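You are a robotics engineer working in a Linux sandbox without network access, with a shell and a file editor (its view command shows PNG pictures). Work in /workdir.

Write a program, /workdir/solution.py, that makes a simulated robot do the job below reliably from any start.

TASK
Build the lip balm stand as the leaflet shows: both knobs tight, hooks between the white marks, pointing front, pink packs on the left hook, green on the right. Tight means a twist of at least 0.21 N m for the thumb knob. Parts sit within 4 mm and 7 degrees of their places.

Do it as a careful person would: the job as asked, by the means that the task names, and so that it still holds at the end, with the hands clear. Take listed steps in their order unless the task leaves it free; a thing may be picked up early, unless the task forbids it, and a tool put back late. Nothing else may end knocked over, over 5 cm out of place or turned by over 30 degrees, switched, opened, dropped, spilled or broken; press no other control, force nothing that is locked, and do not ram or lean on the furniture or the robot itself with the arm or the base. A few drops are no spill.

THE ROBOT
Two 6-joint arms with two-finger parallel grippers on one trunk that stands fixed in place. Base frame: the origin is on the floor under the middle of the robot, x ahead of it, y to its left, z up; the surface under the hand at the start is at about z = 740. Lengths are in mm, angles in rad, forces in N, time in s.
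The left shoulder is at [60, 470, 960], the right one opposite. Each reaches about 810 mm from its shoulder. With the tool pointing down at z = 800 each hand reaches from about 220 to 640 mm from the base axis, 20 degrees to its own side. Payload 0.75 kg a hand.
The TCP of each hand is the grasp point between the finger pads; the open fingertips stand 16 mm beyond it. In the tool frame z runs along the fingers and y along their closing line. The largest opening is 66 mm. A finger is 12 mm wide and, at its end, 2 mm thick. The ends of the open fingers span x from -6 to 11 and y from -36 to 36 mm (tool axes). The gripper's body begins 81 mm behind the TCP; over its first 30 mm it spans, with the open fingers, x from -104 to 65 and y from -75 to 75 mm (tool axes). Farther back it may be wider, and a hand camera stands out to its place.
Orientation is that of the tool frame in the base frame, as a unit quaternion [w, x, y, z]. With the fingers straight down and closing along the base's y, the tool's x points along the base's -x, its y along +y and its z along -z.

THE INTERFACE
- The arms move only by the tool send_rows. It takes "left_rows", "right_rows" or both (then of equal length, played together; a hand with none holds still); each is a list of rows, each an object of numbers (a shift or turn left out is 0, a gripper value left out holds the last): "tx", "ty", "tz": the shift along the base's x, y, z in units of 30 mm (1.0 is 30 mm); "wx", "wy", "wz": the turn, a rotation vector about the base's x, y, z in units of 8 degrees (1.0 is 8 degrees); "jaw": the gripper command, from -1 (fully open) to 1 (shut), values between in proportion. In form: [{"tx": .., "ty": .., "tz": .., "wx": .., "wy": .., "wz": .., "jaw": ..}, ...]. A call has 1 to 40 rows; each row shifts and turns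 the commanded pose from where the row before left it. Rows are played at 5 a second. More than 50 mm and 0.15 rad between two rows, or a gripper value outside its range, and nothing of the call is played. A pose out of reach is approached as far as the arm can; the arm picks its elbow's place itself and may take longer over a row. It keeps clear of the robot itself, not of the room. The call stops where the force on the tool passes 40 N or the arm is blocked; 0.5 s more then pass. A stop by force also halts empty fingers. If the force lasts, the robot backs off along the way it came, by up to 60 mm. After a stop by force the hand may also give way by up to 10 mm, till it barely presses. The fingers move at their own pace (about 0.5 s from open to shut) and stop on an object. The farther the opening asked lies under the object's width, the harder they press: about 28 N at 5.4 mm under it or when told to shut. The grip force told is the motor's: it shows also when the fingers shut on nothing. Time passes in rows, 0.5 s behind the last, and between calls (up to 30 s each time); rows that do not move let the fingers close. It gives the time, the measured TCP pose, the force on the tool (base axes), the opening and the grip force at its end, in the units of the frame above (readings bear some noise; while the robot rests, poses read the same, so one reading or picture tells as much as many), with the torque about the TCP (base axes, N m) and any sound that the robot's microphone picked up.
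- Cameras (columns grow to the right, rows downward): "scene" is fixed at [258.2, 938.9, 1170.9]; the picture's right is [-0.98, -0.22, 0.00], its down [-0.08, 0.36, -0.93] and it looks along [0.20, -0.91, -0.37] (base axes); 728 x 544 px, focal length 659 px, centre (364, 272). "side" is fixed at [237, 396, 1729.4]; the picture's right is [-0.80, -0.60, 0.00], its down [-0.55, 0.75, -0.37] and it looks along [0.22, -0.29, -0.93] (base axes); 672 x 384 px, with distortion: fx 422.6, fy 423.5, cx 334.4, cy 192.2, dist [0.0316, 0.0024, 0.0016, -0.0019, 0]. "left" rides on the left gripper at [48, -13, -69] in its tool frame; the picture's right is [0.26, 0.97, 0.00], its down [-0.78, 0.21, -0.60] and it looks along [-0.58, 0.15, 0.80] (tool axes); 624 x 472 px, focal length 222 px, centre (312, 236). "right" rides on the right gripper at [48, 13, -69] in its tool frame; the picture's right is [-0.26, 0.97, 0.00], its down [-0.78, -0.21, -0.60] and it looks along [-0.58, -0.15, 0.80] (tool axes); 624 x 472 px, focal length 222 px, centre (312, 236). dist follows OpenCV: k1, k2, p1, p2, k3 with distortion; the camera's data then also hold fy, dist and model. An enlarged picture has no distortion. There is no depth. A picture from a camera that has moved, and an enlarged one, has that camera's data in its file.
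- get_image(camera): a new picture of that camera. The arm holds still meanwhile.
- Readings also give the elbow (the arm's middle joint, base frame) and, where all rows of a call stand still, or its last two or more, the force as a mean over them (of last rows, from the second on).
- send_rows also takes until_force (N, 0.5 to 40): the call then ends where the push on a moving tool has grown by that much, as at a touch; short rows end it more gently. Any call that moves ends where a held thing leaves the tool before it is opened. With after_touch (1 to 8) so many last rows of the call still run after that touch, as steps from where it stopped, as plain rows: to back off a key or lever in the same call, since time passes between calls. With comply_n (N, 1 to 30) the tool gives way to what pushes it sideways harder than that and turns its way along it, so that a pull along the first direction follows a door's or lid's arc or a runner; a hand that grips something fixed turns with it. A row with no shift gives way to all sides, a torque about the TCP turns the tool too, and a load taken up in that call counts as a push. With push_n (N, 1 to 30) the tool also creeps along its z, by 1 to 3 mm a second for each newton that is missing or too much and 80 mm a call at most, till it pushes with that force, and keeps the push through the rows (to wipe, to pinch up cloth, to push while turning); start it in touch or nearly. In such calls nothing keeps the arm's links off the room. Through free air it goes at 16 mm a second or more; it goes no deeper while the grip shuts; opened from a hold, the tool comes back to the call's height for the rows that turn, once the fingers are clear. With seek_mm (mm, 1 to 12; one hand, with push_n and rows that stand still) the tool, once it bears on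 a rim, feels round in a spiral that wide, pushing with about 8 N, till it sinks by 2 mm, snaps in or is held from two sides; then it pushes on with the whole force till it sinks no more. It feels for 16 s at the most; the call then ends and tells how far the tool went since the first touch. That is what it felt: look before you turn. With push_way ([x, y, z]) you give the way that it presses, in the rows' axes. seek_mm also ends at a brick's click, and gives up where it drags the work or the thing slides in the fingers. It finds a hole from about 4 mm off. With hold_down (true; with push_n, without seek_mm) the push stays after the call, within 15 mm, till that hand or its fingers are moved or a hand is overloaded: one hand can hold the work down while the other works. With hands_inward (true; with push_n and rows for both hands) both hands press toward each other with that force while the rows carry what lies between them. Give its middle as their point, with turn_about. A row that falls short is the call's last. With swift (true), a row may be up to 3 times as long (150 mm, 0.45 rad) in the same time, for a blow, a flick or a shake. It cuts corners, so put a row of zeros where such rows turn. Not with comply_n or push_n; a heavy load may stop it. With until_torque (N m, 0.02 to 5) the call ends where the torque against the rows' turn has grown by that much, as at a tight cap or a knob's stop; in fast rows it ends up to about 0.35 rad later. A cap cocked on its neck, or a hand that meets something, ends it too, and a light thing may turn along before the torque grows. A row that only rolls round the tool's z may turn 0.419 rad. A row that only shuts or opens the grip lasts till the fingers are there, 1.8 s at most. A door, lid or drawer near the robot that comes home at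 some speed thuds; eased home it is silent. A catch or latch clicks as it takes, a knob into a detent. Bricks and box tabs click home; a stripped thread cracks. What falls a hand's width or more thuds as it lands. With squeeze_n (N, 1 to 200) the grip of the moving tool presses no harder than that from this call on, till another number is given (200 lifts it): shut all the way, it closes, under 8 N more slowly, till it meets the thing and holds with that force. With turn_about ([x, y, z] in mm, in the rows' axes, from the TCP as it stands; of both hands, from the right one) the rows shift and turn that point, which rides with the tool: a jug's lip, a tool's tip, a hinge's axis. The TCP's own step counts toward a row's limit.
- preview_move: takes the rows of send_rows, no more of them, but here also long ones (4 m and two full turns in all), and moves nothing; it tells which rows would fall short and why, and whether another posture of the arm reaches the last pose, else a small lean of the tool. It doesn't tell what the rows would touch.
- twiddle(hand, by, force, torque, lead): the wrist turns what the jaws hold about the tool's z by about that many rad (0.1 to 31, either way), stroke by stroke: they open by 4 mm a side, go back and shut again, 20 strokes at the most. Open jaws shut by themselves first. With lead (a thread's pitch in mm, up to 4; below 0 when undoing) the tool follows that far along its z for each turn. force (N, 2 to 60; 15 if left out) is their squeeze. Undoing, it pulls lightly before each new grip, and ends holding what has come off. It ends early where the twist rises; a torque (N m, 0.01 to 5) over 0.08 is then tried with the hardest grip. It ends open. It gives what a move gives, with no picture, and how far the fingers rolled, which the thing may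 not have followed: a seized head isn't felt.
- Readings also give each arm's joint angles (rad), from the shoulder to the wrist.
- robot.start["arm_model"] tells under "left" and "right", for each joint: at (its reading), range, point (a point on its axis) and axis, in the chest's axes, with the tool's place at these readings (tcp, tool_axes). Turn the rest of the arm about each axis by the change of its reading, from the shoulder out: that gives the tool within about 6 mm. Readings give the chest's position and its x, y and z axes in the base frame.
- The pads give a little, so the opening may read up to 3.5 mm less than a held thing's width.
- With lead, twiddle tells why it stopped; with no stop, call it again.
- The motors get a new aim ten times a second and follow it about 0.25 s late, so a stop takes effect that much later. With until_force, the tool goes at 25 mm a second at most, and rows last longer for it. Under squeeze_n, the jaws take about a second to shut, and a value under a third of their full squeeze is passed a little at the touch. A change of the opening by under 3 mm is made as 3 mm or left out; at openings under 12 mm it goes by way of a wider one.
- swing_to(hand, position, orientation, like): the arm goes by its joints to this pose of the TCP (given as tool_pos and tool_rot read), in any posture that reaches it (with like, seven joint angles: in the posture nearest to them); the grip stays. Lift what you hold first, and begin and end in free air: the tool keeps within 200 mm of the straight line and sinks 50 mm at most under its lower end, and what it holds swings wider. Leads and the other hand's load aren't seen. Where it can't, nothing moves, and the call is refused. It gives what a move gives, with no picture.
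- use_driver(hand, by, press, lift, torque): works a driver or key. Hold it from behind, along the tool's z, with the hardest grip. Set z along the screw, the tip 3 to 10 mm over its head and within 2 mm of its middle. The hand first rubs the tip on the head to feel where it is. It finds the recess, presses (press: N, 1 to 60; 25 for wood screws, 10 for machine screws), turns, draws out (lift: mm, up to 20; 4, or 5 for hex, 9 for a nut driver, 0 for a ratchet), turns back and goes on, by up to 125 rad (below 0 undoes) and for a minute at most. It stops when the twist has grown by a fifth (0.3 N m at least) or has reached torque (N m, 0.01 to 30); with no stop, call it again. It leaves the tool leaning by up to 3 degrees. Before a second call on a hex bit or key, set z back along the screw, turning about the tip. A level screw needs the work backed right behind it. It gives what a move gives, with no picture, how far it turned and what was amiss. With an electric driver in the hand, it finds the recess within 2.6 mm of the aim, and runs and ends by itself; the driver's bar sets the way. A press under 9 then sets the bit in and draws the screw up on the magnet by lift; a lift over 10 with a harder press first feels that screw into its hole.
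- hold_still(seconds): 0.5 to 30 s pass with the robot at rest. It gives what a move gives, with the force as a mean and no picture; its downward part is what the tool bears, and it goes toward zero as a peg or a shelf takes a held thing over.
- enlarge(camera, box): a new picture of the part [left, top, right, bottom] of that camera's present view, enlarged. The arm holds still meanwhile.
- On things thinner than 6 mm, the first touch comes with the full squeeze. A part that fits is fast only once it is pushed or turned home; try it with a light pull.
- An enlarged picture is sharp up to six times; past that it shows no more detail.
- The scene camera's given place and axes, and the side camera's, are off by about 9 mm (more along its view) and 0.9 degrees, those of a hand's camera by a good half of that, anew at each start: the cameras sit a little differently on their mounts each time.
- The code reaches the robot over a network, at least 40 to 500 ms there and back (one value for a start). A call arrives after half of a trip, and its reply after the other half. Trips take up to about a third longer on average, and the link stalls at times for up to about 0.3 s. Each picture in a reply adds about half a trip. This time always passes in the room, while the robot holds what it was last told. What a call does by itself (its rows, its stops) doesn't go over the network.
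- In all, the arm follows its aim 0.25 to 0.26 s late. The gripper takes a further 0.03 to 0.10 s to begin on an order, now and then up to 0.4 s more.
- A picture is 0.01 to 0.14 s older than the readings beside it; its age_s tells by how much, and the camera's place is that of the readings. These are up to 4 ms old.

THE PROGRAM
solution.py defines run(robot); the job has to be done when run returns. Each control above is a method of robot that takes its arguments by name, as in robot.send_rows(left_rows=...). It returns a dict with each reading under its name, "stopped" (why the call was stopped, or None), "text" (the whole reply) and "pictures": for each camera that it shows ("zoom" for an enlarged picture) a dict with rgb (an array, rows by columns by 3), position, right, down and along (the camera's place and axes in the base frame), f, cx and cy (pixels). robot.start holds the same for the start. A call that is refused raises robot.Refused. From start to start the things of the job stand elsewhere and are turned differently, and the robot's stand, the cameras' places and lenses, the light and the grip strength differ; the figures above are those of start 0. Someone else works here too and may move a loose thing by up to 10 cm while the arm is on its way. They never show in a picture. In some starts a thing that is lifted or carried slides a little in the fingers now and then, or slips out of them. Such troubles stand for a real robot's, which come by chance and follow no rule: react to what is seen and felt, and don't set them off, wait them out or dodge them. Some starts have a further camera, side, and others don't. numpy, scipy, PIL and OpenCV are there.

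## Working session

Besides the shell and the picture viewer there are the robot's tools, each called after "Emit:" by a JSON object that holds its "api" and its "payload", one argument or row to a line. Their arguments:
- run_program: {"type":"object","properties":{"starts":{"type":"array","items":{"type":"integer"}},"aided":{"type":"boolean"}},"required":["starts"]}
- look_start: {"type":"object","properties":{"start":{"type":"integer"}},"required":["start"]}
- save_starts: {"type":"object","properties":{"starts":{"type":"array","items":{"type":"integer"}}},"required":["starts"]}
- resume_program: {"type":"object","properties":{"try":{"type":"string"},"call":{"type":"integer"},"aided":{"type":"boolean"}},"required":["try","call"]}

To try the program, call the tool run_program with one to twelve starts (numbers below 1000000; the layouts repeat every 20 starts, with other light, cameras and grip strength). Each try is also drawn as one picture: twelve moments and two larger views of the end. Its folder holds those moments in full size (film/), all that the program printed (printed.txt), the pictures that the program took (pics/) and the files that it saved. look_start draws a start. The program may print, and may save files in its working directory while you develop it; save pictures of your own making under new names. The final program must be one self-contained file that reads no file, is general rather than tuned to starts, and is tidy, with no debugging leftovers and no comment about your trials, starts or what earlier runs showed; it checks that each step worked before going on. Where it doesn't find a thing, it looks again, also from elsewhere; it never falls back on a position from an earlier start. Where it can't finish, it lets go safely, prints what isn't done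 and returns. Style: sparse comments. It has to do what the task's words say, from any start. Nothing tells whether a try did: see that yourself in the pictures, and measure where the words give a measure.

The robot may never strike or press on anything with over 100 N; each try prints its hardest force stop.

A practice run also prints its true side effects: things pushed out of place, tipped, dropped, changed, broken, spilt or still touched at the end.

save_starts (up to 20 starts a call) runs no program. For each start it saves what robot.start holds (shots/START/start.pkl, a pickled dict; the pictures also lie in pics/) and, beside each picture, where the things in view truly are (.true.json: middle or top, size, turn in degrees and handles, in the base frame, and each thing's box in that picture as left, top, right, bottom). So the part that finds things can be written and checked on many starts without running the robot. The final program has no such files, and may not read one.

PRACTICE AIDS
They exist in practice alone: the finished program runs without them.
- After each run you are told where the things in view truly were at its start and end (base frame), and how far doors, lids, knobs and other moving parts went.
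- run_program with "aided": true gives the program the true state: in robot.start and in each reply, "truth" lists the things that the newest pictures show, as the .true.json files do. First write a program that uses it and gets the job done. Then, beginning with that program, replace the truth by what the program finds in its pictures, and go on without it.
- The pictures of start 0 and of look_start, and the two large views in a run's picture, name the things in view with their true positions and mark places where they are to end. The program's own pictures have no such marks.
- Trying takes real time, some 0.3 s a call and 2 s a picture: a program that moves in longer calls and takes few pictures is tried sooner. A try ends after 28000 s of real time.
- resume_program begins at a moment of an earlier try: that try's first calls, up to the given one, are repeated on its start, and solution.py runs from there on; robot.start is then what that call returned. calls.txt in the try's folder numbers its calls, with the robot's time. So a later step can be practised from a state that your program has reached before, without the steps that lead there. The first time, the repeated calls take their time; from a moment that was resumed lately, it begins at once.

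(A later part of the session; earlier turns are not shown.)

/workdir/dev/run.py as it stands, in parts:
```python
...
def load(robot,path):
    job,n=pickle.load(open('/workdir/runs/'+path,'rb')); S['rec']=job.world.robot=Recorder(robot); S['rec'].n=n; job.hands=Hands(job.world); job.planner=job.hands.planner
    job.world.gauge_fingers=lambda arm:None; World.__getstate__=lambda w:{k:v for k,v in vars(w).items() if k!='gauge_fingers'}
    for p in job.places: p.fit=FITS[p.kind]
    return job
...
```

```bash
cd /workdir; cat src/i_job.py
```

```text
from h_find import *

# ---------------------------------------------------------------- handling the parts

CREEP = 2.9
MOST_PULL = GIVE * [7, 9, 7, 2, 2, 0.5]


class Hands:
    """The skills. Each raises Trouble if it doesn't come off."""

    def __init__(self, world):
        self.world, self.planner = world, Planner(world)

    def opening(self, arm, part, tool, width):
        """The widest useful opening that the neighbours leave room for."""
        blocks, spares = self.world.blocks([part]), np.array([16, 13, 10, 8, 6])
        rooms = np.array([block_gap(moved_balls(tool, arm.finger_balls(width + spare)), blocks) for spare in spares])
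        return width + spares[np.argmax(rooms >= np.minimum(rooms[-1], spares / 2) - 0.5)]

    def grasp(self, arm, part, grip):
        world = self.world
        giver = part.parent if part.parent in world.arms else None
        world.travel(arm, arm.solve(part.pose @ grip.entry @ BACK), self.opening(arm, part, part.pose @ grip.entry, grip.span))
        for back in (-18, -4):
            near = around(apply(part.pose @ grip.entry, PAD), 18)
            points = near if back > -10 and part.kind in ("post", "bar") else np.r_[near, outline(part)]
            if not part.parent:
                part.loosen(LYING)
            world.survey(part, arm, points, tolerance(1.2, 1.2, 2.5, 2.5), None if giver else world.other(arm), 1)
            if not self.planner.allows(arm, part.pose @ grip.entry, grip.span, part):
                raise Trouble("the %s has shifted" % NAMES[part.kind])
            if not arm.line(part.pose @ grip.entry @ shift(0, 0, back), 6):
                raise Trouble("something is in the way to the " + NAMES[part.kind])
            arm.settle(part.pose @ grip.entry @ shift(0, 0, back))
        for _ in range(2):
            arm.settle(part.pose @ grip.entry, rounds=2)
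            off = gap(np.eye(4), inverse(arm.pose @ shift(PAD)) @ part.pose @ grip.entry @ shift(PAD)) * [1, 0, 1, 0, 1, 0]
            if norm(off[:3]) < 2.8:
                arm.grip(0, squeeze_n=10 if grip.width == BLISTER else 200)
                break
        if not max(0.4 * grip.width, grip.width - 4.5) < arm.width < grip.width + 1.9:
            self.planner.shun(part.kind, grip)
            raise Trouble("the %s wasn't caught" % NAMES[part.kind])
        if part.parent in world.all("block"):
            part.parent.loosen(2 * LYING)
        askew = 1 + (grip.span > grip.width)
        part.place(arm, nudge(shift(PAD), off) @ inverse(grip.pose @ shift(PAD)), askew * IN_HAND, apply(grip.pose, PAD))
        arm.load, arm.hold = part, grip
        if giver:
            self.release(giver)

    def release(self, arm):
        arm.load = None
        arm.grip(arm.width + 11)
        self.world.retreat(arm)

    def check_hold(self, part):
        part.loosen(SLIP / 2)
        self.world.survey(part, part.parent, outline(part), tolerance(1.5, 1.5, 2.5, 2.5), self.world.other(part.parent), 1)

    def find_in_hand(self, part):
        """Looks for a held part that has slid or swung far in the fingers."""
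        world, arm, seat = self.world, part.parent, part.seat
        for swing in np.array([0, 25, -25, 50, -50, 80, -80]) * DEG:
            part.place(arm, spin(swing * Y, PAD) @ seat, 2.5 * SLIP, apply(inverse(seat), PAD))
            try:
                world.survey(part, arm, outline(part), tolerance(1.5, 1.5, 2.5, 2.5), world.other(arm), 1 + (swing == 0))
                return True
            except Missing:
                part.place(arm, seat, SLIP, apply(inverse(seat), PAD))
        return False

    def lay_down(self, part):
        """Puts the held part on the table, where it has to be found anew."""
        arm, pose = part.parent, self.planner.berth(part)
        if pose is not None:
            self.world.travel(arm, arm.solve(LIFT @ pose @ inverse(part.seat)))
            arm.line(pose @ inverse(part.seat), 4, until_force=15)
            part.place(None, part.pose, FALLEN)
            self.release(arm)
            self.world.forget(part)

    def fetch(self, part, ways):
        """Gets the part into a hand and to the start of one of the ways; gives that way's number."""
        world, planner = self.world, self.planner
        for _ in range(7):
            plan = planner.plan(part, ways)
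            if plan is None:
                break
            arm, taker = plan.arm, world.other(plan.arm)
            if arm.load is not part:
                self.grasp(arm, part, plan.grip)
                arm.line(LIFT @ arm.pose, 6)
                self.check_hold(part)
            elif not plan.second:
                way = planner.putting(arm, part, ways, planner.held(part))[1][0]
                world.travel(arm, arm.solve(ways[way][0] @ inverse(part.seat)))
                return way
            else:
                world.travel(arm, arm.solve(plan.meeting @ plan.grip.pose))
                self.check_hold(part)
                if norm(gap(inverse(plan.grip.pose), part.seat)[3:]) < 8 * DEG:
                    self.grasp(taker, part, plan.second)
                    self.check_hold(part)
        if part.parent in world.arms:
            self.lay_down(part)
        raise Trouble("no way to handle the " + NAMES[part.kind])

    def align(self, part, target, seat, point, points, tolerances, also=()):
        """Brings the held part to a pose in the target's frame, checked by sight."""
        world, arm = self.world, part.parent
        for look in range(3):
            world.survey(part, target, points, tolerances, world.other(arm), 1 if look else 3, also)
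            miss = gap(part.pose @ shift(point), target.pose @ seat @ shift(point))
            if norm(miss[:3]) < 2.5 and norm(miss[3:]) < 1.2 * DEG and look:
                return
            tool = target.pose @ seat @ inverse(part.seat)
            if not self.planner.allows(arm, tool, arm.width, part):
                raise Trouble("the %s has shifted in the fingers" % NAMES[part.kind])
            arm.settle(tool, apply(part.seat, point))

    def height(self, part, target, seat):
        return apply(inverse(target.pose @ seat), part.pose[:3, 3])[2]

    def sink(self, part, target, seat, rim, stir):
        """Lowers the held part past a rim that lies this high over its seat, stirring if it catches there."""
        arm = part.parent

        def tool(*offset):
            return target.pose @ seat @ shift(*offset) @ inverse(part.seat)

        arm.line(tool(0, 0, rim - 6), 2)
        for radius in (stir, 1.8 * stir, None):
            if self.height(part, target, seat) < rim - 3.5:
                return arm.line(tool(0, 0, -2), 3)
            if radius:
                ring = [tool(radius * np.cos(a), radius * np.sin(a), rim - 3) for a in np.linspace(0, 4 * np.pi, 17)]
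                arm.drive(arm.solve(np.array(ring + [tool(0, 0, rim - 6)])), force=-4 * Z, point=part.seat[:3, 3])
        return False

    def insert(self, part, target, seat, rim, point, points, tolerances, also=(), stir=1.1):
        """Lowers the held part to its seat and sees that it has got there."""
        world, arm = self.world, part.parent
        for _ in range(6):
            self.align(part, target, shift(0, 0, rim + 5) @ seat, point, points, tolerances, also)
            sunk = self.sink(part, target, seat, rim, stir)
            self.steady()
            part.loosen(SLIP / 2)
            if sunk:
                world.survey(part, target, np.r_[points, outline(part)], tolerance(1.2, 1, 3, 5), world.other(arm), 2, also)
                miss = apply(inverse(target.pose @ seat), part.pose[:3, 3])
                if miss[2] < 3 and norm(miss[:2]) < 6:
                    return
            arm.line(shift(0, 0, max(3, rim + 6 - self.height(part, target, seat))) @ arm.pose, 3)
        raise Trouble("the %s doesn't go into its place" % NAMES[part.kind])

    def leave(self, part, place, rise=0.0):
        """Lets go of a part that now rests at its place."""
        arm, place.part = part.parent, part
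        part.place(place.on.part, shift(0, 0, rise) @ place.seat, place.fit.sigmas, place.fit.pivot)
        self.release(arm)
        self.steady()

    def steady(self):
        """The stand's top has some play and its foot slides, so they may lie elsewhere after a touch."""
        for foot in self.world.all("foot"):
            foot.loosen(LYING / 4)
            for body in self.world.all("post", "bar"):
                if body.parent is foot:
                    body.loosen([0, 0, 0, 0.008, 0.008, 0.005] if body.kind == "post" else [1.5, 1.5, 0.1, 0.008, 0.002, 0.008])

    def set_post(self, post, place, seat):
        world, foot = self.world, place.on.part
        mouth = apply(foot.pose @ seat, 36 * Z)
        world.survey(post, foot, np.r_[outline(post), around(mouth, 20)], tolerance(1.5, 1.5, 0.7, 2), world.other(post.parent))
        self.insert(post, foot, seat, 36, 0 * Z, around(mouth + 8 * Z, 24), tolerance(0.6, 1, 1, 1.5))
        self.leave(post, place)

    def set_bar(self, bar, place, seat):
        world, foot, posts = self.world, place.on.part, self.world.all("post")
        studs = np.concatenate([around(apply(post.pose, 224 * Z), 25) for post in posts])
        world.survey(bar, foot, np.r_[studs, outline(bar)], tolerance(1, 1.5, 1, 1), world.other(bar.parent), 3, posts)
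        self.insert(bar, foot, seat, 33, 0 * Z, studs, tolerance(0.6, 1, 1, 0.4), posts)
        self.leave(bar, place)

    def set_knob(self, knob, place, seat):
        post = place.on.part
        top = around(apply(post.pose, 224 * Z), 28)
        self.insert(knob, post, shift(0, 0, 7.9) @ seat, 6, 0 * Z, top, tolerance(0.5, 1, 2, 1e3), self.world.all("bar"))
        self.leave(knob, place, 7.9)

    def thread_left(self, knob, post, watcher):
        """How far the knob has yet to turn before it meets the bar."""
        world, points = self.world, around(knob.pose[:3, 3] + 5 * Z, 28)
        knob.loosen([0, 0, 0.5, 0, 0, 0])
        self.steady()
        world.survey(knob, post, points, tolerance(1, 0.2, 3, 1e3), watcher, 2, world.all("bar"))
        return (knob.seat[2, 3] - BAR_Z + FLOOR_Z) / LEAD

    def tighten(self, knob, post):
        """Runs the knob down in long strokes, then in short ones till it has stood up to the twist more than once."""
        world = self.world
        arm, grips = self.planner.stroke(knob, knob.pose)
        if arm is None:
            raise Trouble("no way to turn the knob")
        stride, swift = (3, dict(swift=True)) if grips[0][2, 2] < -0.99 else (1, {})
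        arm.ahead = arm.solve(knob.pose @ grips[::3])
        world.travel(arm, arm.solve(knob.pose @ grips[0] @ BACK), 43)
        world.survey(knob, arm, around(knob.pose[:3, 3], 40), tolerance(1, 1, 1e3, 1e3), world.other(arm), 1, [post])
        arm.line(knob.pose @ grips[0], 6)
        left, firm, crept, unseen, stalled = self.thread_left(knob, post, world.other(arm)), 0, 0, 0, 0
        while firm < 3 and crept < 9:
            arm.settle(knob.pose @ grips[0])
            path = arm.solve(knob.pose @ grips)
            world.make_room(arm, path)
            arm.grip(0, squeeze_n=200)
            if not 26 < arm.width < 34:
                raise Trouble("the knob wasn't caught")
            if left > CREEP:
                path = path[:int((left - CREEP + 0.8) / STROKE_STEP) + 1]
                arm.drive(path[::-stride][::-1], force=-3 * Z, **swift)
            else:
                path, twist = path[:7], 0
                for q in np.linspace(path[0], path[-1], 12)[1:]:
                    if twist < 0.42:
                        arm.drive([q])
                        twist = max(twist, arm.twist)
                firm += 1.5 if twist >= 0.42 else twist > -0.3 * grips[0][2, 2]
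            done = np.argmin(np.abs(path - arm.q).max(1))
            arm.drive([arm.q])
            arm.grip(43)
            arm.drive(path[:done + 1:stride][::-1], **swift)
            arm.learn()
            turned = done * STROKE_STEP
            crept, unseen = crept + max(turned, 0.5) * (left <= CREEP), unseen + max(turned, 0.5)
            knob.local, left = shift(0, 0, -LEAD * min(turned, max(left, 0))) @ knob.local, left - turned
            if unseen > 4 or left < 6:
                hoped, left = left, self.thread_left(knob, post, world.other(arm))
                stalled, unseen = (stalled + unseen) * (left > hoped + 0.6 * unseen and left > CREEP), 0
            if stalled > 14:
                raise Trouble("the knob doesn't run down")
        arm.ahead = []
        world.retreat(arm)

    def set_hook(self, hook, place, seat):
        world, bar = self.world, place.on.part
        world.survey(hook, bar, outline(hook, bar), tolerance(1.5, 1.5, 1, 0.6), world.other(hook.parent))
        saddle = around(apply(bar.pose @ seat, 8 * Z), 30)
        self.insert(hook, bar, shift(0, -0.4, 0) @ seat, 17, -17 * Z, saddle, tolerance(0.5, 1, 1.5, 1), stir=1.5)
        self.slide_hook(hook, place)

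    def slide_hook(self, hook, place):
        """Centres the held hook between its marks and lets go."""
        world, bar, arm = self.world, place.on.part, hook.parent
        for _ in range(4):
            hook.loosen(SLIP / 3)
            world.survey(hook, bar, around(hook.pose[:3, 3], 35), tolerance(0.5, 1, 3, 3), world.other(arm), 1)
            miss = gap(place.seat, inverse(bar.pose) @ hook.pose)
            if (np.abs(miss) > [40, 4, 7, 0.25, 0.25, 0.2]).any():
                raise Trouble("the hook doesn't sit on the bar")
            if abs(miss[0]) < 1.2 and miss[2] < 2:
                break
            arm.settle(shift(bar.pose[:3, :3] @ (miss[:3] * [-1, 0, -1] + Z)) @ arm.pose, hook.seat[:3, 3], tolerance=0.7)
            self.steady()
        self.leave(hook, place)

    def set_pack(self, pack, place, seat):
        world, arm, hook = self.world, pack.parent, place.on.part
        way = [shift(0, -7, 0) @ place.way[1], *place.way[1:]]
        world.survey(pack, hook, outline(pack, hook), tolerance(1.5, 1.5, 1.5, 2), world.other(arm), 3, [hook.parent])
        self.align(pack, hook, way[0], HOLE, around(apply(hook.pose @ way[1], HOLE), 35), tolerance(0.7, 0.7, 2, 2))
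        path = arm.solve(hook.pose @ np.array([pose for a, b in zip(way, way[1:]) for pose in between(a, b, 3)]) @ inverse(pack.seat))
        world.make_room(arm, path)
        arm.drive(path)
        self.slide_pack(pack, place, 12)

    def slide_pack(self, pack, place, reach=45):
        """Brings the held pack, which is on the rod, to its depth and lets go."""
        world, arm, hook = self.world, pack.parent, place.on.part
        goal = shift(0, 0, 1.5) @ place.seat
        for look in range(4):
            pack.loosen(SLIP / (3 if look else 1))
            self.steady()
            world.survey(pack, hook, outline(pack, hook), tolerance(0.8, 1, 2, 2), world.other(arm), 1, [hook.parent])
            miss = gap(goal @ shift(HOLE), inverse(hook.pose) @ pack.pose @ shift(HOLE))
            if (np.abs(miss) > [7, reach, 8, 0.3, 0.4, 0.5]).any():
                raise Trouble("the pack isn't on the rod")
            if (np.abs(miss) < [2, 1.2, 2.5, 0.06, 0.08, 0.045]).all():
                break
            arm.settle(hook.pose @ goal @ inverse(pack.seat), apply(pack.seat, HOLE), tolerance=0.8)
        self.leave(pack, place)

    def drag(self, foot, arm, grip, poses):
        """Draws the foot along by a socket or post that lies loosely between the fingers."""
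        world, fork, socket = self.world, grip.pose, apply(grip.pose, PAD)
        world.travel(arm, arm.solve(foot.pose @ fork @ BACK), grip.width + 12)
        world.survey(foot, arm, around(apply(foot.pose, socket), 60), tolerance(2, 2, 3, 3), world.other(arm), 1)
        poses = foot.pose @ inverse(poses[0]) @ poses
        arm.settle(poses[0] @ fork, tolerance=2)
        arm.grip(grip.width)
        path, pull, k = arm.solve(poses @ fork), np.zeros(6), 1
        world.make_room(arm, path)
        # The joints are soft, so the command creeps ahead till the foot comes along.
        for _ in range(4 * len(path)):
            if k < len(path) and arm.drive([path[k] + pull] * 2):
                pull = np.clip(pull + 0.7 * (path[k] - arm.q), -MOST_PULL, MOST_PULL)
                k += norm(apply(arm.pose, PAD) - apply(poses[k], socket)) < 7
            else:
                break
        here = arm.q
        arm.drive([here + share * (arm.chain.solve(arm.aim) - arm.lead(here)) for share in (0.75, 0.5, 0.25, 0, 0)])
        arm.grip(grip.width + 12)
        reached = poses[np.argmin(norm(apply(poses, socket) - apply(arm.pose_at(here), PAD)))]
        foot.place(None, reached, LYING * [6, 6, 1, 1, 1, 8], socket)
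        self.steady()
        world.retreat(arm)
        world.survey(foot, arm, outline(foot), tolerance(2, 2, 2, 1), world.other(arm), 2)
```

```bash
cd /workdir; cat src/j_main.py; cat dev/run.py; cat dev/stock.sh dev/ev.sh dev/seg.sh
```

```text
from i_job import *

# ---------------------------------------------------------------- the job

ATTEMPTS = 8


class Job:
    def __init__(self, robot):
        self.world = World(robot)
        self.hands, self.finder = Hands(self.world), Finder(self.world)
        self.planner = self.hands.planner
        self.base, self.steps = leaflet_steps()
        self.places = sum(self.steps, [])
        self.base.part = next(body for body in self.world.lost if body.kind == "foot")
        self.reviewed = False

    def spares(self, kind):
        """The parts of this kind that aren't mounted; one that is in a hand comes alone."""
        loose = [part for part in self.world.all(kind) if not any(place.part is part for place in self.places)]
        return [part for part in loose if part.parent in self.world.arms] or loose

    def cost(self, part, place):
        plan = self.planner.plan(part, place.ways(self.base.part.pose))
        return plan.cost if plan else 40

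    def choose(self, places):
        """The price of the place to fill next, its part and the place, with an eye on the step's other place."""
        loads, options = [arm.load for arm in self.world.arms if arm.load], []
        for place in places:
            for part in self.spares(place.kind):
                price, kept = self.cost(part, place), (part.parent, part.local)
                total = price - 100 * (part in loads)
                part.parent, part.local, place.part = self.base.part, place.nominal, part
                for other in places:
                    if other is not place and not loads:
                        total += 0.9 * min([self.cost(spare, other) for spare in self.spares(other.kind)], default=0)
                (part.parent, part.local), place.part = kept, None
                options.append((total, price, part, place))
        return min(options, key=lambda option: option[0])[1:]

    def draw_foot(self):
        """Draws the foot toward where the hands get at it best; False if that can't be done."""
        pull = None if any(arm.load for arm in self.world.arms) else self.planner.drag(self.base.part)
        if pull:
            self.hands.drag(self.base.part, *pull)
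        return bool(pull)

    def mount(self, part, place):
        hands, self.reviewed = self.hands, False
        seat = place.seat @ place.turn(hands.fetch(part, place.ways(self.base.part.pose)))
        skill = dict(post=hands.set_post, bar=hands.set_bar, knob=hands.set_knob, hook=hands.set_hook).get(place.kind, hands.set_pack)
        skill(part, place, seat)

    def misfit(self, place):
        """Looks how far a mounted part is from its seat."""
        world, part, support, pivot = self.world, place.part, place.on.part, place.fit.pivot
        part.loosen(np.divide(place.fit.sigmas, 2))
        world.survey(part, support, np.r_[outline(part), around(apply(part.pose, pivot), 30)], tolerance(0.9, 0.9, 2, 2.5),
                     world.nearest(part.pose[:3, 3]), 2, [support.parent] * bool(support.parent))
        return gap(place.seat @ shift(pivot), part.seat @ shift(pivot))

    def finish(self, place):
        """Tightens, or checks and corrects, a part that has been put in its place."""
        if place.kind == "knob":
            self.hands.tighten(place.part, place.on.part)
        elif (np.abs(self.misfit(place)) > place.fit.limits).any():
            place.corrections += 1
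            if place.corrections <= 4 and self.correct(place):
                return
            print("The %s may sit amiss." % place.name)
        place.done = True

    def correct(self, place):
        """Slides a hook or a pack to its place; a post or the bar is left to be taken up again."""
        part = place.part
        if place.kind in ("post", "bar"):
            place.part = None
            return True
        plan = self.planner.shifting(part, place.on.part.pose @ place.seat)
        if plan:
            self.reviewed = False
            self.hands.grasp(plan.arm, part, plan.grip)
            place.part = None
            (self.hands.slide_hook if place.kind == "hook" else self.hands.slide_pack)(part, place)
        return bool(plan)

    def advance(self):
        """Does the next thing that the leaflet asks for; at the end it checks the hooks and packs once more."""
        step = next((step for step in self.steps if not all(place.done for place in step)), None)
        if step is None:
            for place in sum(self.steps[3:], []):
                place.done, self.reviewed = False, True
            return
        waiting = [place for place in step if not place.done]
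        begun = [place for place in waiting if place.part]
        if begun:
            return self.finish(begun[0])
        ahead = waiting + (self.steps[4] if step is self.steps[3] else [])
        if not all(self.planner.reaches(place, self.base.part) for place in ahead) and self.draw_foot():
            return
        price, part, place = self.choose(waiting)
        if price < 40 or not self.draw_foot():
            self.mount(part, place)

    def withdraw(self, arm):
        """Frees the hand from whatever it was doing."""
        world, part, arm.ahead = self.world, arm.load, []
        if not part:
            if world.clearance(arm, arm.width)(arm.q[None])[0] < 15:
                arm.grip(min(66, max(arm.width + 8, 14)))
                world.retreat(arm)
            return
        for place in self.places:
            if place.kind == part.kind and not place.part and place.on.part in world.things:
                corners = place.on.part.pose @ place.way
                way = np.array([pose[:3, 3] for a, b in zip(corners, corners[1:]) for pose in between(a, b, 4)])
                k = np.argmin(norm(way - part.pose[:3, 3]))
                if k and norm(way[k] - part.pose[:3, 3]) < 30:
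                    path = arm.solve(np.array([shift(point - way[k]) @ arm.pose for point in way[k::-1]]))
                    if arm.chain.follows(path):
                        world.make_room(arm, path)
                        arm.drive(path)
                    return

    def recover(self, trouble):
        """Gets the hands clear and finds again what has gone missing."""
        world, near = self.world, None
        body = trouble.body if isinstance(trouble, Missing) and trouble.body in world.things else None
        for arm in world.arms:
            self.withdraw(arm)
        if body and body.parent in world.arms:
            if not self.hands.find_in_hand(body):
                self.hands.lay_down(body)
        elif body:
            world.forget(body)
        for place in self.places:
            if place.part not in world.things:
                place.part, place.done = None, False
        for lost in [lost for lost in world.lost if lost.local is not None]:
            near = apply(lost.pose, lost.shape.middle)
            for place in self.places:
                if place.kind == lost.kind and not place.part and place.on.part in world.things and lost in world.lost:
                    if norm(gap(place.on.part.pose @ place.seat, lost.pose)[:3]) < 90 and self.finder.probe(
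                            lost, place.on.part, place.seat, np.add(place.fit.sigmas, place.fit.stray), place.fit.pivot):
                        place.part = lost
        self.finder.take_stock(near)

    def let_go(self):
        """Leaves both hands empty and clear of the work, as far as that can be done."""
        for arm in sorted(self.world.arms, key=lambda arm: bool(arm.load)) * 2:
            try:
                self.withdraw(arm)
                if arm.load:
                    self.hands.lay_down(arm.load)
                self.world.park(arm)
            except Trouble as trouble:
                print("While withdrawing:", trouble)

    def run(self):
        best, failures, trouble = 0, 0, Trouble()
        for arm in self.world.arms:
            self.world.gauge_fingers(arm)
        while failures < ATTEMPTS and not (self.reviewed and all(place.done for place in self.places)):
            try:
                if trouble:
                    self.recover(trouble)
                trouble = None
                self.advance()
            except Trouble as new:
                print("Trying again:", new)
                trouble, failures = new, failures + 1
            if sum(place.done for place in self.places) > best:
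                best, failures = best + 1, 0
        self.let_go()
        undone = [place.name for place in self.places if not place.done]
        print("Not done: " + ", ".join(undone) if undone else "The stand is built.")


def run(robot):
    Job(robot).run()
"""dev wrapper: logging, overlays, checkpoints"""
from tools import *
import tools,traceback,functools,f_world,d_vision,e_arm,i_job,h_find,copy,zlib
LOG=open('log.txt','w'); os.makedirs('dbg',exist_ok=True); S=dict(rec=None,pic=0,t=0,base=0); T0=time.process_time(); SERVO=[]
def log(*a): print(f"[{S['rec'].n if S['rec'] else 0} t{S['t']:.0f} c{time.process_time()-T0:.0f}]",*a,file=LOG,flush=True)
def wrapm(cls,name,after):
    f=getattr(cls,name)
    @functools.wraps(f)
    def g(s,*a,**k):
        r=f(s,*a,**k); after(s,r,*a,**k); return r
    setattr(cls,name,g)
def before(cls,name,pre):
    f=getattr(cls,name)
    @functools.wraps(f)
    def g(s,*a,**k): pre(s,*a,**k); return f(s,*a,**k)
    setattr(cls,name,g)
def _call(w,r,name,**k):
    S['t']=r.get('time',S['t'])
    if r.get('stopped') or 'out of reach' in r['text']: log('STOP',name,r.get('stopped'),r['text'][-200:].replace('\n',' ') if not r.get('stopped') else '')
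    for l in r['text'].split('\n'):
        if 'sound' in l or 'heard' in l: log('SOUND',l)
wrapm(World,'call',_call)
def _snap(w,p,camera,*a,**k):
    S['pic']+=1; p.number=S['pic']; p.im=p.rgb[...,::-1].copy(); cv2.imwrite(f'dbg/{p.number}.jpg',p.im); p.truth=S['rec'].truth; p.call=S['rec'].n
    if S.get('snaps',True):
        r=w.robot; w.robot=None; P=w.belief.P; w.belief.P=P.astype(np.float32)
        pickle.dump(dict(world=w,camera=camera,f=p.f,cx=p.centre[0]+.5,cy=p.centre[1]+.5,call=p.call,truth=p.truth,points=a[0] if a else None),open(f'dbg/{p.number}.pkl','wb')); w.robot=r; w.belief.P=P
wrapm(World,'snap',_snap)
def _run(m,r,*a,**k):
    p,b=m.pairs[0]
    if not hasattr(p,'number') or m.count<14 or sys._getframe(2).f_code.co_name=='rate': return
    x=m.belief.x+m.basis@m.z; rel=lambda x:inverse(p.camera.state(x)[0])@b.state(x)[0]@shift(b.shape.middle)
    log(f'  pic{p.number} {p.camera.name} x{p.f/p.camera.lens.f:.1f} {b.kind} q{m.quality:.2f} n{m.count} z{norm(m.z):.1f} d{mm(gap(rel(m.belief.x),rel(x)))}')
wrapm(Match,'run',_run)
def _accept(m,r):
    p=m.pairs[0][0]
    if hasattr(p,'number'): draw(m.marks,{id(p):p.im}); cv2.imwrite(f'dbg/{p.number}.jpg',p.im)
wrapm(Match,'accept',_accept)
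def _fit(w,r,p,b):
    if r is False and hasattr(p,'number'):
        draw([Marks(p,b,w.cover(b,w.belief.x),w.belief.x,np.zeros((len(w.belief.x),0)))],{id(p):p.im}); cv2.imwrite(f'dbg/{p.number}.jpg',p.im); log('  NOTSEEN',b.kind,'pic',p.number)
wrapm(World,'fit',_fit)
wrapm(Arm,'settle',lambda a,r,M,point=PAD,*x,**k:log(' settle',a.hand,mm(gap(M@shift(point),a.pose@shift(point)))))
wrapm(Arm,'grip',lambda a,r,w,**k:log(' grip',a.hand,round(w,1),'->',a.width))
wrapm(World,'travel',lambda w,r,a,goal,*x,**k:log(' travel',a.hand,a.pose[:3,3].round(),'err',mm(gap(a.pose_at(goal),a.pose))))
wrapm(World,'shy',lambda w,r,a:log('SHY',a.hand))
def terr(b,T):
    c=[np.array(t['centre']) for t in T or [] if t['name']==TN[b.kind]]
    if not c: return None
    k=apply(b.pose,b.shape.corners); e=np.array([apply(b.pose,b.shape.middle)-v for v in c]); return e[norm(e).argmin()]
def _survey(w,r,a,b,points,tol,*x,**k):
    J=w.doubt(a,b,points.mean(0),np.ones(6)); s=''
    if S['rec'].truth:
        ea=terr(a,S['rec'].truth); eb=None if b in w.arms else terr(b,S['rec'].truth)
        if ea is not None: s=f' abs{ea.round(1)}'+(f' rel{(ea-eb).round(1)}' if eb is not None else '')
    log(' survey',a.kind,'sigma',mm(np.sqrt(np.diag(J@w.belief.P@J.T)))+s)
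wrapm(World,'survey',_survey)
def _plan(p,r,part,ways):
    f=lambda g:f"at{apply(g.pose,PAD).round()} z{g.entry[:3,2].round(1)} y{g.entry[:3,1].round(1)}"
    if sys._getframe(2).f_code.co_name!='cost': log('plan',part.kind,None if r is None else f'{r.cost:.1f} {r.arm.hand} {f(r.grip)}'+(f' -> {f(r.second)} H{r.meeting[:3,3].round()}' if r.second else ''))
wrapm(Planner,'plan',_plan); wrapm(Planner,'shifting',_plan)
def where(M): return f'{M[:3,3].round(1)} {np.degrees(np.arctan2(M[1,0],M[0,0])):.1f}'
wrapm(Planner,'drag',lambda p,r,foot:log('DRAG',where(foot.pose),r and (r[0].hand,apply(r[1].pose,PAD).round(),r[1].pose[:3,2].round(1),where(r[2][-1]))))
wrapm(Hands,'drag',lambda h,r,foot,*a:log('DRAGGED',where(foot.pose)))
wrapm(Hands,'find_in_hand',lambda h,r,part:log('INHAND',r))
before(Hands,'lay_down',lambda h,part:log('LAYDOWN',part.kind))
wrapm(Job,'choose',lambda j,r,places:log('PLACE',r[2].name,round(r[0],1)))
wrapm(Job,'misfit',lambda j,r,place:log('MISFIT',place.name,mm(r)))
wrapm(Job,'correct',lambda j,r,place:log('CORRECT',place.name,r))
wrapm(Finder,'probe',lambda f,r,body,parent,*a:log('PROBE',body.kind,'on',parent.kind,r))
before(Finder,'scan',lambda f,c,kinds,fallen:log('SCAN',c.round(),[b.kind for b in f.world.lost if b.kind in kinds]))
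def _rate(f,r,p,b,pose,s):
    if r[0]>.3: log(f'   rate pic{p.number} {b.kind} q{r[0]:.2f}',apply(r[1],b.shape.middle).round(),r[1][:3,2].round(1),r[1][:3,0].round(1))
wrapm(Finder,'rate',_rate)
def _spot(f,r,plot,b,fallen):
    if r: e=terr(b,S['rec'].truth); log('FOUND',b.kind,where(b.pose),None if e is None else e.round(1))
wrapm(Finder,'spot',_spot)
def _recover(j,t):
    if t.__traceback__: log('TROUBLE',t,'|',' < '.join(f.name for f in traceback.extract_tb(t.__traceback__)[::-1] if f.name not in('g','run')))
before(Job,'recover',_recover)
def _advance(j):
    n=sum(p.done for p in j.places)
    if n>S.get('n',-1): S['n']=n; save(j,n)
    if n>=S.get('until',99): raise SystemExit
before(Job,'advance',_advance)
wrapm(Hands,'sink',lambda j,r,part,target,seat,*a,**k:log(' sink',r,mm(gap(target.pose@seat,part.pose))))
wrapm(Hands,'insert',lambda j,r,part,target,seat,*a,**k:log(' inserted',part.kind,mm(gap(target.pose@seat,part.pose))))
wrapm(Hands,'thread_left',lambda j,r,*a:log(f' left {r:.1f} twist',[round(a.twist,2) for a in j.world.arms]))
wrapm(Planner,'stroke',lambda p,r,*a:sys._getframe(2).f_code.co_name=='tighten' and log('stroke',r[0] and (r[0].hand,len(r[1]),r[1][0][:3,2].round(2))))
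wrapm(Arm,'drive',lambda a,r,path,*x,**k:len(path)==1 and abs(a.twist)>.25 and log(f'   twist {a.twist:.2f} w{a.width}'))
def save(job,tag):
    w=job.world; r=w.robot; w.robot=None; h,pl=job.hands,job.planner; job.hands=job.planner=None
    pickle.dump((job,S['rec'].n),open(f'ck_{tag}.pkl','wb')); w.robot=r; job.hands,job.planner=h,pl; log('CHECKPOINT',tag,'call',S['rec'].n)
def load(robot,path):
    job,n=pickle.load(open('/workdir/runs/'+path,'rb')); S['rec']=job.world.robot=Recorder(robot); S['rec'].n=n; job.hands=Hands(job.world); job.planner=job.hands.planner
    job.world.gauge_fingers=lambda arm:None; World.__getstate__=lambda w:{k:v for k,v in vars(w).items() if k!='gauge_fingers'}
    for p in job.places: p.fit=FITS[p.kind]
    return job
def new(robot):
    S['rec']=Recorder(robot); return Job(S['rec'])
def guarded(f):
    def run(robot):
        try: f(robot)
        except SystemExit: pass
        except Exception: log(traceback.format_exc()); print(traceback.format_exc()[-400:])
        log('END')
    return run
#!/bin/bash
for d in /workdir/runs/$1*; do echo "${d##*/} $(tail -1 $d/log.txt | cut -d']' -f1)] scans $(grep -c SCAN $d/log.txt) $(grep -h 'FOUND\|PROBE.*False\|NOTSEEN\|TROUBLE' $d/log.txt | cut -d']' -f2- | sed 's/ FOUND \([a-z]*\) \[[^]]*\] [-0-9.]* /\1/; s/  */ /g; s/\[ /[/; s/\.[0-9]*//g' | tr '\n' ' ')"; done
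#!/bin/bash
# ev.sh RUN [pattern]: events of all starts
for d in /workdir/runs/$1*; do echo "== ${d##*/} $(tail -1 $d/log.txt | cut -d']' -f1)]"; grep -h "${2:-TROUBLE\|STOP\|SOUND\|TRUTH\|DRAG\|sink False\|Error\|REPLACED\|ADDED}" $d/log.txt | cut -c1-${3:-190} | head -${4:-12}; done
#!/bin/bash
# seg.sh RUN from to [exclude] [width]
awk -F'[[ ]' -v a=$2 -v b=$3 '$2>=a && $2<=b' /workdir/runs/$1/log.txt | sed 's/ t[0-9]* c[0-9]*\]/]/; s/  */ /g' | grep -v "${4:-zzzz}" | cut -c1-${5:-120} | uniq
```

```bash
cd /workdir; cat dev/tools.py tmp/t4.py dev/show.py dev/ed.py; dev/stock.sh 026; grep -h "rate.*rack\|SCAN" runs/026_start2/log.txt | cut -c1-130 | head -30
```

```text
"""dev helpers: truth, recording, drawing"""
import sys,pickle,os,time; sys.path.insert(0,'/workdir/src')
from j_main import *
np.set_printoptions(precision=2,suppress=True,linewidth=200)
def campose(p): return frame(rotation(turn_of(np.c_[p['right'],p['down'],p['along']])),p['position'])
def truthpose(t):
    n=t['name'];c=np.array(t['centre']);R=rotation(Z*t.get('yaw',0)*DEG)
    if n=='stand foot': return 'foot',frame(R,[c[0],c[1],740])
    if n=='cross bar': return 'bar',frame(R,[c[0],c[1],c[2]-10])
    if n=='thumb knob': return 'knob',frame(R,[c[0],c[1],740 if c[2]<755 else c[2]-10.5])
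    if n=='parts block': return 'block',frame(R,[c[0],c[1],740])
    if n=='pump rack': return 'rack',frame(np.eye(3),[c[0],c[1],740])
    if n=='square post':
        if t['tilt']>45: R=R@rotation(-X*np.pi/2)
        return 'post',frame(R,c-R@[0,0,112])
    if n=='display hook': return 'hook',frame(R,c+R@[0,44,9])
    if n=='lip balm pack': return 'pack',frame(R,c-R@[0,0,57.5])
    return None,None
def things(truth):
    o=[truthpose(t) for t in truth]; o=[(n,M) for n,M in o if n]; names=[n for n,M in o]
    if 'block' not in names and names.count('pack')==4:
        P=[M for n,M in o if n=='pack']; c=np.mean([M[:3,3] for M in P],0)+P[0][:3,:3]@[0,90,0]; o.append(('block',frame(P[0][:3,:3],[c[0],c[1],740])))
    if 'rack' not in names:
        pu=[t['centre'] for t in truth if t['name']=='lotion pump']
        if pu: o.append(('rack',shift(min(p[0] for p in pu)+75,pu[0][1]+6,740)))
    blk=[M for n,M in o if n=='block']; out=[]
    for n,M in o:
        if n=='pack':
            if not blk: continue
            c=apply(inverse(blk[0]),M[:3,3]); n='pink' if (c[0]<0)==(c[1]<-90) else 'green'
        out.append((n,M))
    return out
def draw(marks,ims=None):
    ims={} if ims is None else ims
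    for m in marks:
        im=ims.setdefault(id(m.picture),m.picture.rgb[...,::-1].copy())
        for x,h in zip(m.pixel,getattr(m,'hits',np.zeros(len(m.pixel)))): cv2.circle(im,tuple(np.round(x*8).astype(int)),8,(0,255,0) if h>.5 else (0,200,255) if h>.2 else (0,0,255),-1,cv2.LINE_AA,3)
    return list(ims.values())
def montage(ims,fn='/workdir/tmp/a.png',n=3,sc=1):
    ims=[cv2.resize(i,(624,472)) for i in ims]; ims=ims+[ims[0]*0]*(-len(ims)%n)
    cv2.imwrite(fn,cv2.resize(np.vstack([np.hstack(ims[i:i+n]) for i in range(0,len(ims),n)]),None,fx=sc,fy=sc,interpolation=cv2.INTER_AREA))
class Recorder:
    """logs every call's text to talk.txt"""
    def __init__(s,robot):
        s._r=robot; s.start=robot.start; s.Refused=robot.Refused; s.n=0; s._f=open('talk.txt','w'); s.truth=robot.start.get('truth'); s.last=None
    def __getattr__(s,name):
        fn=getattr(s._r,name)
        def call(**k):
            s.n+=1; s._f.write(f"## {s.n} {name} { {a:(len(v) if a.endswith('_rows') else v) for a,v in k.items()} }\n")
            try: r=fn(**k)
            except s.Refused as e: s._f.write(f'REFUSED {e}\n'); s._f.flush(); raise
            if name not in('enlarge','get_image'): s._f.write(r['text']+'\n'); s.last=r
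            s._f.flush(); s.truth=r.get('truth') or s.truth
            return r
        return call
def mm(d): return '['+' '.join(f'{v:.1f}' for v in d[:3])+' | '+' '.join(f'{v/DEG:.1f}' for v in d[3:])+']'
TN=dict(foot='stand foot',bar='cross bar',knob='thumb knob',block='parts block',rack='pump rack',post='square post',hook='display hook',pink='lip balm pack',green='lip balm pack')
def _get(b): return {k:v for k,v in vars(b).items() if k!='shape'}
def _set(b,d): vars(b).update(d); b.shape=SHAPES.get(b.kind)
Body.__getstate__=_get; Body.__setstate__=_set
def snapshot(run,n):
    """the world before picture n of a run, and the picture"""
    import glob
    d=glob.glob(f'/workdir/runs/{run}')[0]; s=pickle.load(open(f'{d}/dbg/{n}.pkl','rb')); w=s['world']; P=w.belief.P.astype(float); w.belief.P=(P+P.T)/2
    s['rgb']=cv2.imread(sorted((f for f in glob.glob(f"{d}/pics/*.png") if '/000_' not in f),key=lambda f:int(f.split('/')[-1].split('_')[0]))[n-1])[...,::-1].copy(); return w,Picture(s,s['camera']),s
import sys; sys.path.insert(0,'/workdir/dev')
from tools import *
w,p,s=snapshot(sys.argv[1],int(sys.argv[2])); F=Finder(w); P=Plot(w,p,s['points'].mean(0)); print(p.camera.pose[:3,2:].T,p.open if 0 else P.open.mean())
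for kind in sys.argv[3:]:
    b=[b for b in w.lost if b.kind==kind][0]
    for sc,M in P.guesses(b.shape,RESTS[kind][0],3):
        q,N,m=F.rate(p,b,M,FLAT); print(kind,round(sc,3),apply(M,b.shape.middle).round(),M[:3,0].round(1),'q',round(q,2),round(m.quality,2),m.count,mm(gap(M,N)),round(norm(m.z),1))
print([(t['name'],t['centre']) for t in s['truth']])
"""show.py RUN pic numbers... -> tmp/a.png"""
import sys,glob,cv2,numpy as np
d=glob.glob(f'/workdir/runs/{sys.argv[1]}*')[0]; ims=[]
for n in sys.argv[2:]:
    im=cv2.resize(cv2.imread(f'{d}/dbg/{n}.jpg'),(560,420),interpolation=cv2.INTER_AREA); im=(255*(im/255.)**.7).astype(np.uint8); cv2.putText(im,n,(5,22),0,.8,(255,0,255),2); ims.append(im)
n=3 if len(ims)>4 or len(ims)==3 else min(2,len(ims)); ims+=[ims[0]*0]*(-len(ims)%n)
cv2.imwrite('/workdir/tmp/a.png',np.vstack([np.hstack(ims[i:i+n]) for i in range(0,len(ims),n)]))
def sub(fn,a,b,n=1):
    fn='/workdir/src/'+fn if '/' not in fn else fn
    s=open(fn).read(); assert a in s,(fn,a); open(fn,'w').write(s.replace(a,b) if n==0 else s.replace(a,b,n))
def span(fn,a,b,new):
    """replace from the start of a up to (not including) b; b=None means the end"""
    fn='/workdir/src/'+fn if '/' not in fn else fn
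    s=open(fn).read(); i=s.index(a); j=s.index(b,i+1) if b else len(s); open(fn,'w').write(s[:i]+new+s[j:])
026_start1 [68 t83 c17] scans 11 foot[-4 -5 0 ] knob[-9 6 0] rackNone block[-3 5 -0] bar[-4 0 -0 ] post[-3 0 -0] post[-3 -0 -0] knob[-6 1 -3] 
026_start2 [83 t112 c26] scans 20 foot[-6 -20 -0 ] bar[-12 2 0] block[-7 -0 -0] knob[-12 4 -5] post[-287 -133 1 ] post[-59 82 4] knob[-10 5 -0] 
026_start3 [79 t105 c22] scans 15 rack[-2 2 21] foot[-10 7 -0 ] block[0 5 -0] bar[-0 3 0 ] knob[-1 2 0] post[-2 2 -0] post[-3 4 -0] knob[-1 3 0] 
026_start4 [79 t90 c20] scans 11 block[6 4 -0] foot[4 -3 0 ] knob[-12 -6 0] rack[-16 6 21] bar[-1 3 0] post[-337 -119 -0 ] post[-9 5 0 ] knob[-8 2 -3] 
026_start5 [86 t114 c26] scans 15 block[-7 -16 -0] knob[-18 -5 0] knob[-24 -4 0] foot[2 -1 0 ] bar[8 11 0] post[0 2 1] post[-3 1 4] rack[-4 1 21] 
026_start6 [66 t71 c16] scans 7 foot[-9 2 0 ] knob[-9 9 0] rack[-0 3 21] block[1 -1 -0] bar[1 -2 0] post[2 -4 -0 ] knob[1 -2 0] post[1 -2 -0 ] 
[8 t7 c1] SCAN [450. 270. 740.] ['foot', 'block', 'knob', 'knob', 'bar', 'rack', 'post', 'post']
[14 t10 c4] SCAN [ 450. -130.  740.] ['block', 'knob', 'knob', 'rack', 'post', 'post']
[17 t17 c6]    rate pic10 rack q0.39 [ 457. -112.  807.] [-0. -0.  1.] [-1.   0.1 -0. ]
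[17 t17 c6]    rate pic10 rack q0.39 [ 456. -112.  807.] [-0. -0.  1.] [-1.   0.1 -0. ]
[18 t17 c6]    rate pic12 rack q0.35 [ 456. -113.  807.] [-0. -0.  1.] [-1.   0.1 -0. ]
[18 t17 c6]    rate pic12 rack q0.35 [ 456. -113.  807.] [-0. -0.  1.] [-1.   0.1 -0. ]
[18 t17 c6] SCAN [360. 330. 740.] ['knob', 'knob', 'rack', 'post', 'post']
[22 t22 c7] SCAN [360.  70. 740.] ['knob', 'knob', 'rack', 'post', 'post']
[24 t26 c8] SCAN [360. 480. 740.] ['knob', 'knob', 'rack', 'post', 'post']
[30 t31 c10] SCAN [ 360. -200.  740.] ['knob', 'knob', 'rack', 'post', 'post']
[32 t37 c11]    rate pic22 rack q0.31 [483. -39. 806.] [-0. -0.  1.] [1.  0.2 0. ]
[33 t37 c11] SCAN [570. 400. 740.] ['knob', 'knob', 'rack', 'post', 'post']
[40 t41 c12] SCAN [570. 150. 740.] ['knob', 'knob', 'rack', 'post', 'post']
[44 t46 c14] SCAN [ 570. -100.  740.] ['knob', 'knob', 'rack', 'post', 'post']
[46 t54 c15] SCAN [ 570. -330.  740.] ['knob', 'knob', 'rack', 'post', 'post']
[49 t58 c16] SCAN [450. 270. 740.] ['knob', 'knob', 'rack', 'post', 'post']
[58 t63 c19] SCAN [ 450. -130.  740.] ['knob', 'rack']
[60 t71 c20] SCAN [360. 330. 740.] ['knob', 'rack']
[63 t74 c21]    rate pic45 rack q0.34 [464. 541. 807.] [-0.  0.  1.] [ 1.  -0.1  0. ]
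[64 t74 c21]    rate pic47 rack q0.50 [465. 543. 807.] [-0.  0.  1.] [ 1. -0.  0.]
[64 t74 c21] SCAN [360.  70. 740.] ['rack']
[66 t79 c22] SCAN [360. 480. 740.] ['rack']
[68 t83 c23]    rate pic49 rack q0.36 [464. 543. 806.] [-0.  0.  1.] [-1.  0. -0.]
[69 t83 c23]    rate pic50 rack q0.33 [464. 542. 806.] [-0.  0.  1.] [-1.  0. -0.]
[69 t83 c23] SCAN [ 360. -200.  740.] ['rack']
[71 t87 c23] SCAN [570. 400. 740.] ['rack']
[73 t91 c24]    rate pic52 rack q0.38 [504. 542. 806.] [ 0. -0.  1.] [-1.  0.  0.]
[74 t91 c24]    rate pic53 rack q0.36 [503. 542. 806.] [ 0. -0.  1.] [-1.  0.  0.]
[74 t91 c24] SCAN [570. 150. 740.] ['rack']
[76 t94 c25] SCAN [ 570. -100.  740.] ['rack']
```

```bash
cd /workdir; export OMP_NUM_THREADS=1; python dev/show.py 026_start2 47 50 53 45; cp tmp/a.png tmp/b.png; python - <<'E'
import glob,json
for i in range(20):
    f=sorted(glob.glob(f'/workdir/shots/{i}/pics/*scene.true.json'))
    t=json.load(open(f[0])); t=t if isinstance(t,list) else t.get('things',t)
    if i==0: print(sorted(set(x['name'] for x in t)))
E
```

```text
['cross bar', 'display hook', 'lip balm pack', 'lotion pump', 'pump rack', 'square post', 'stand foot', 'thumb knob']
```

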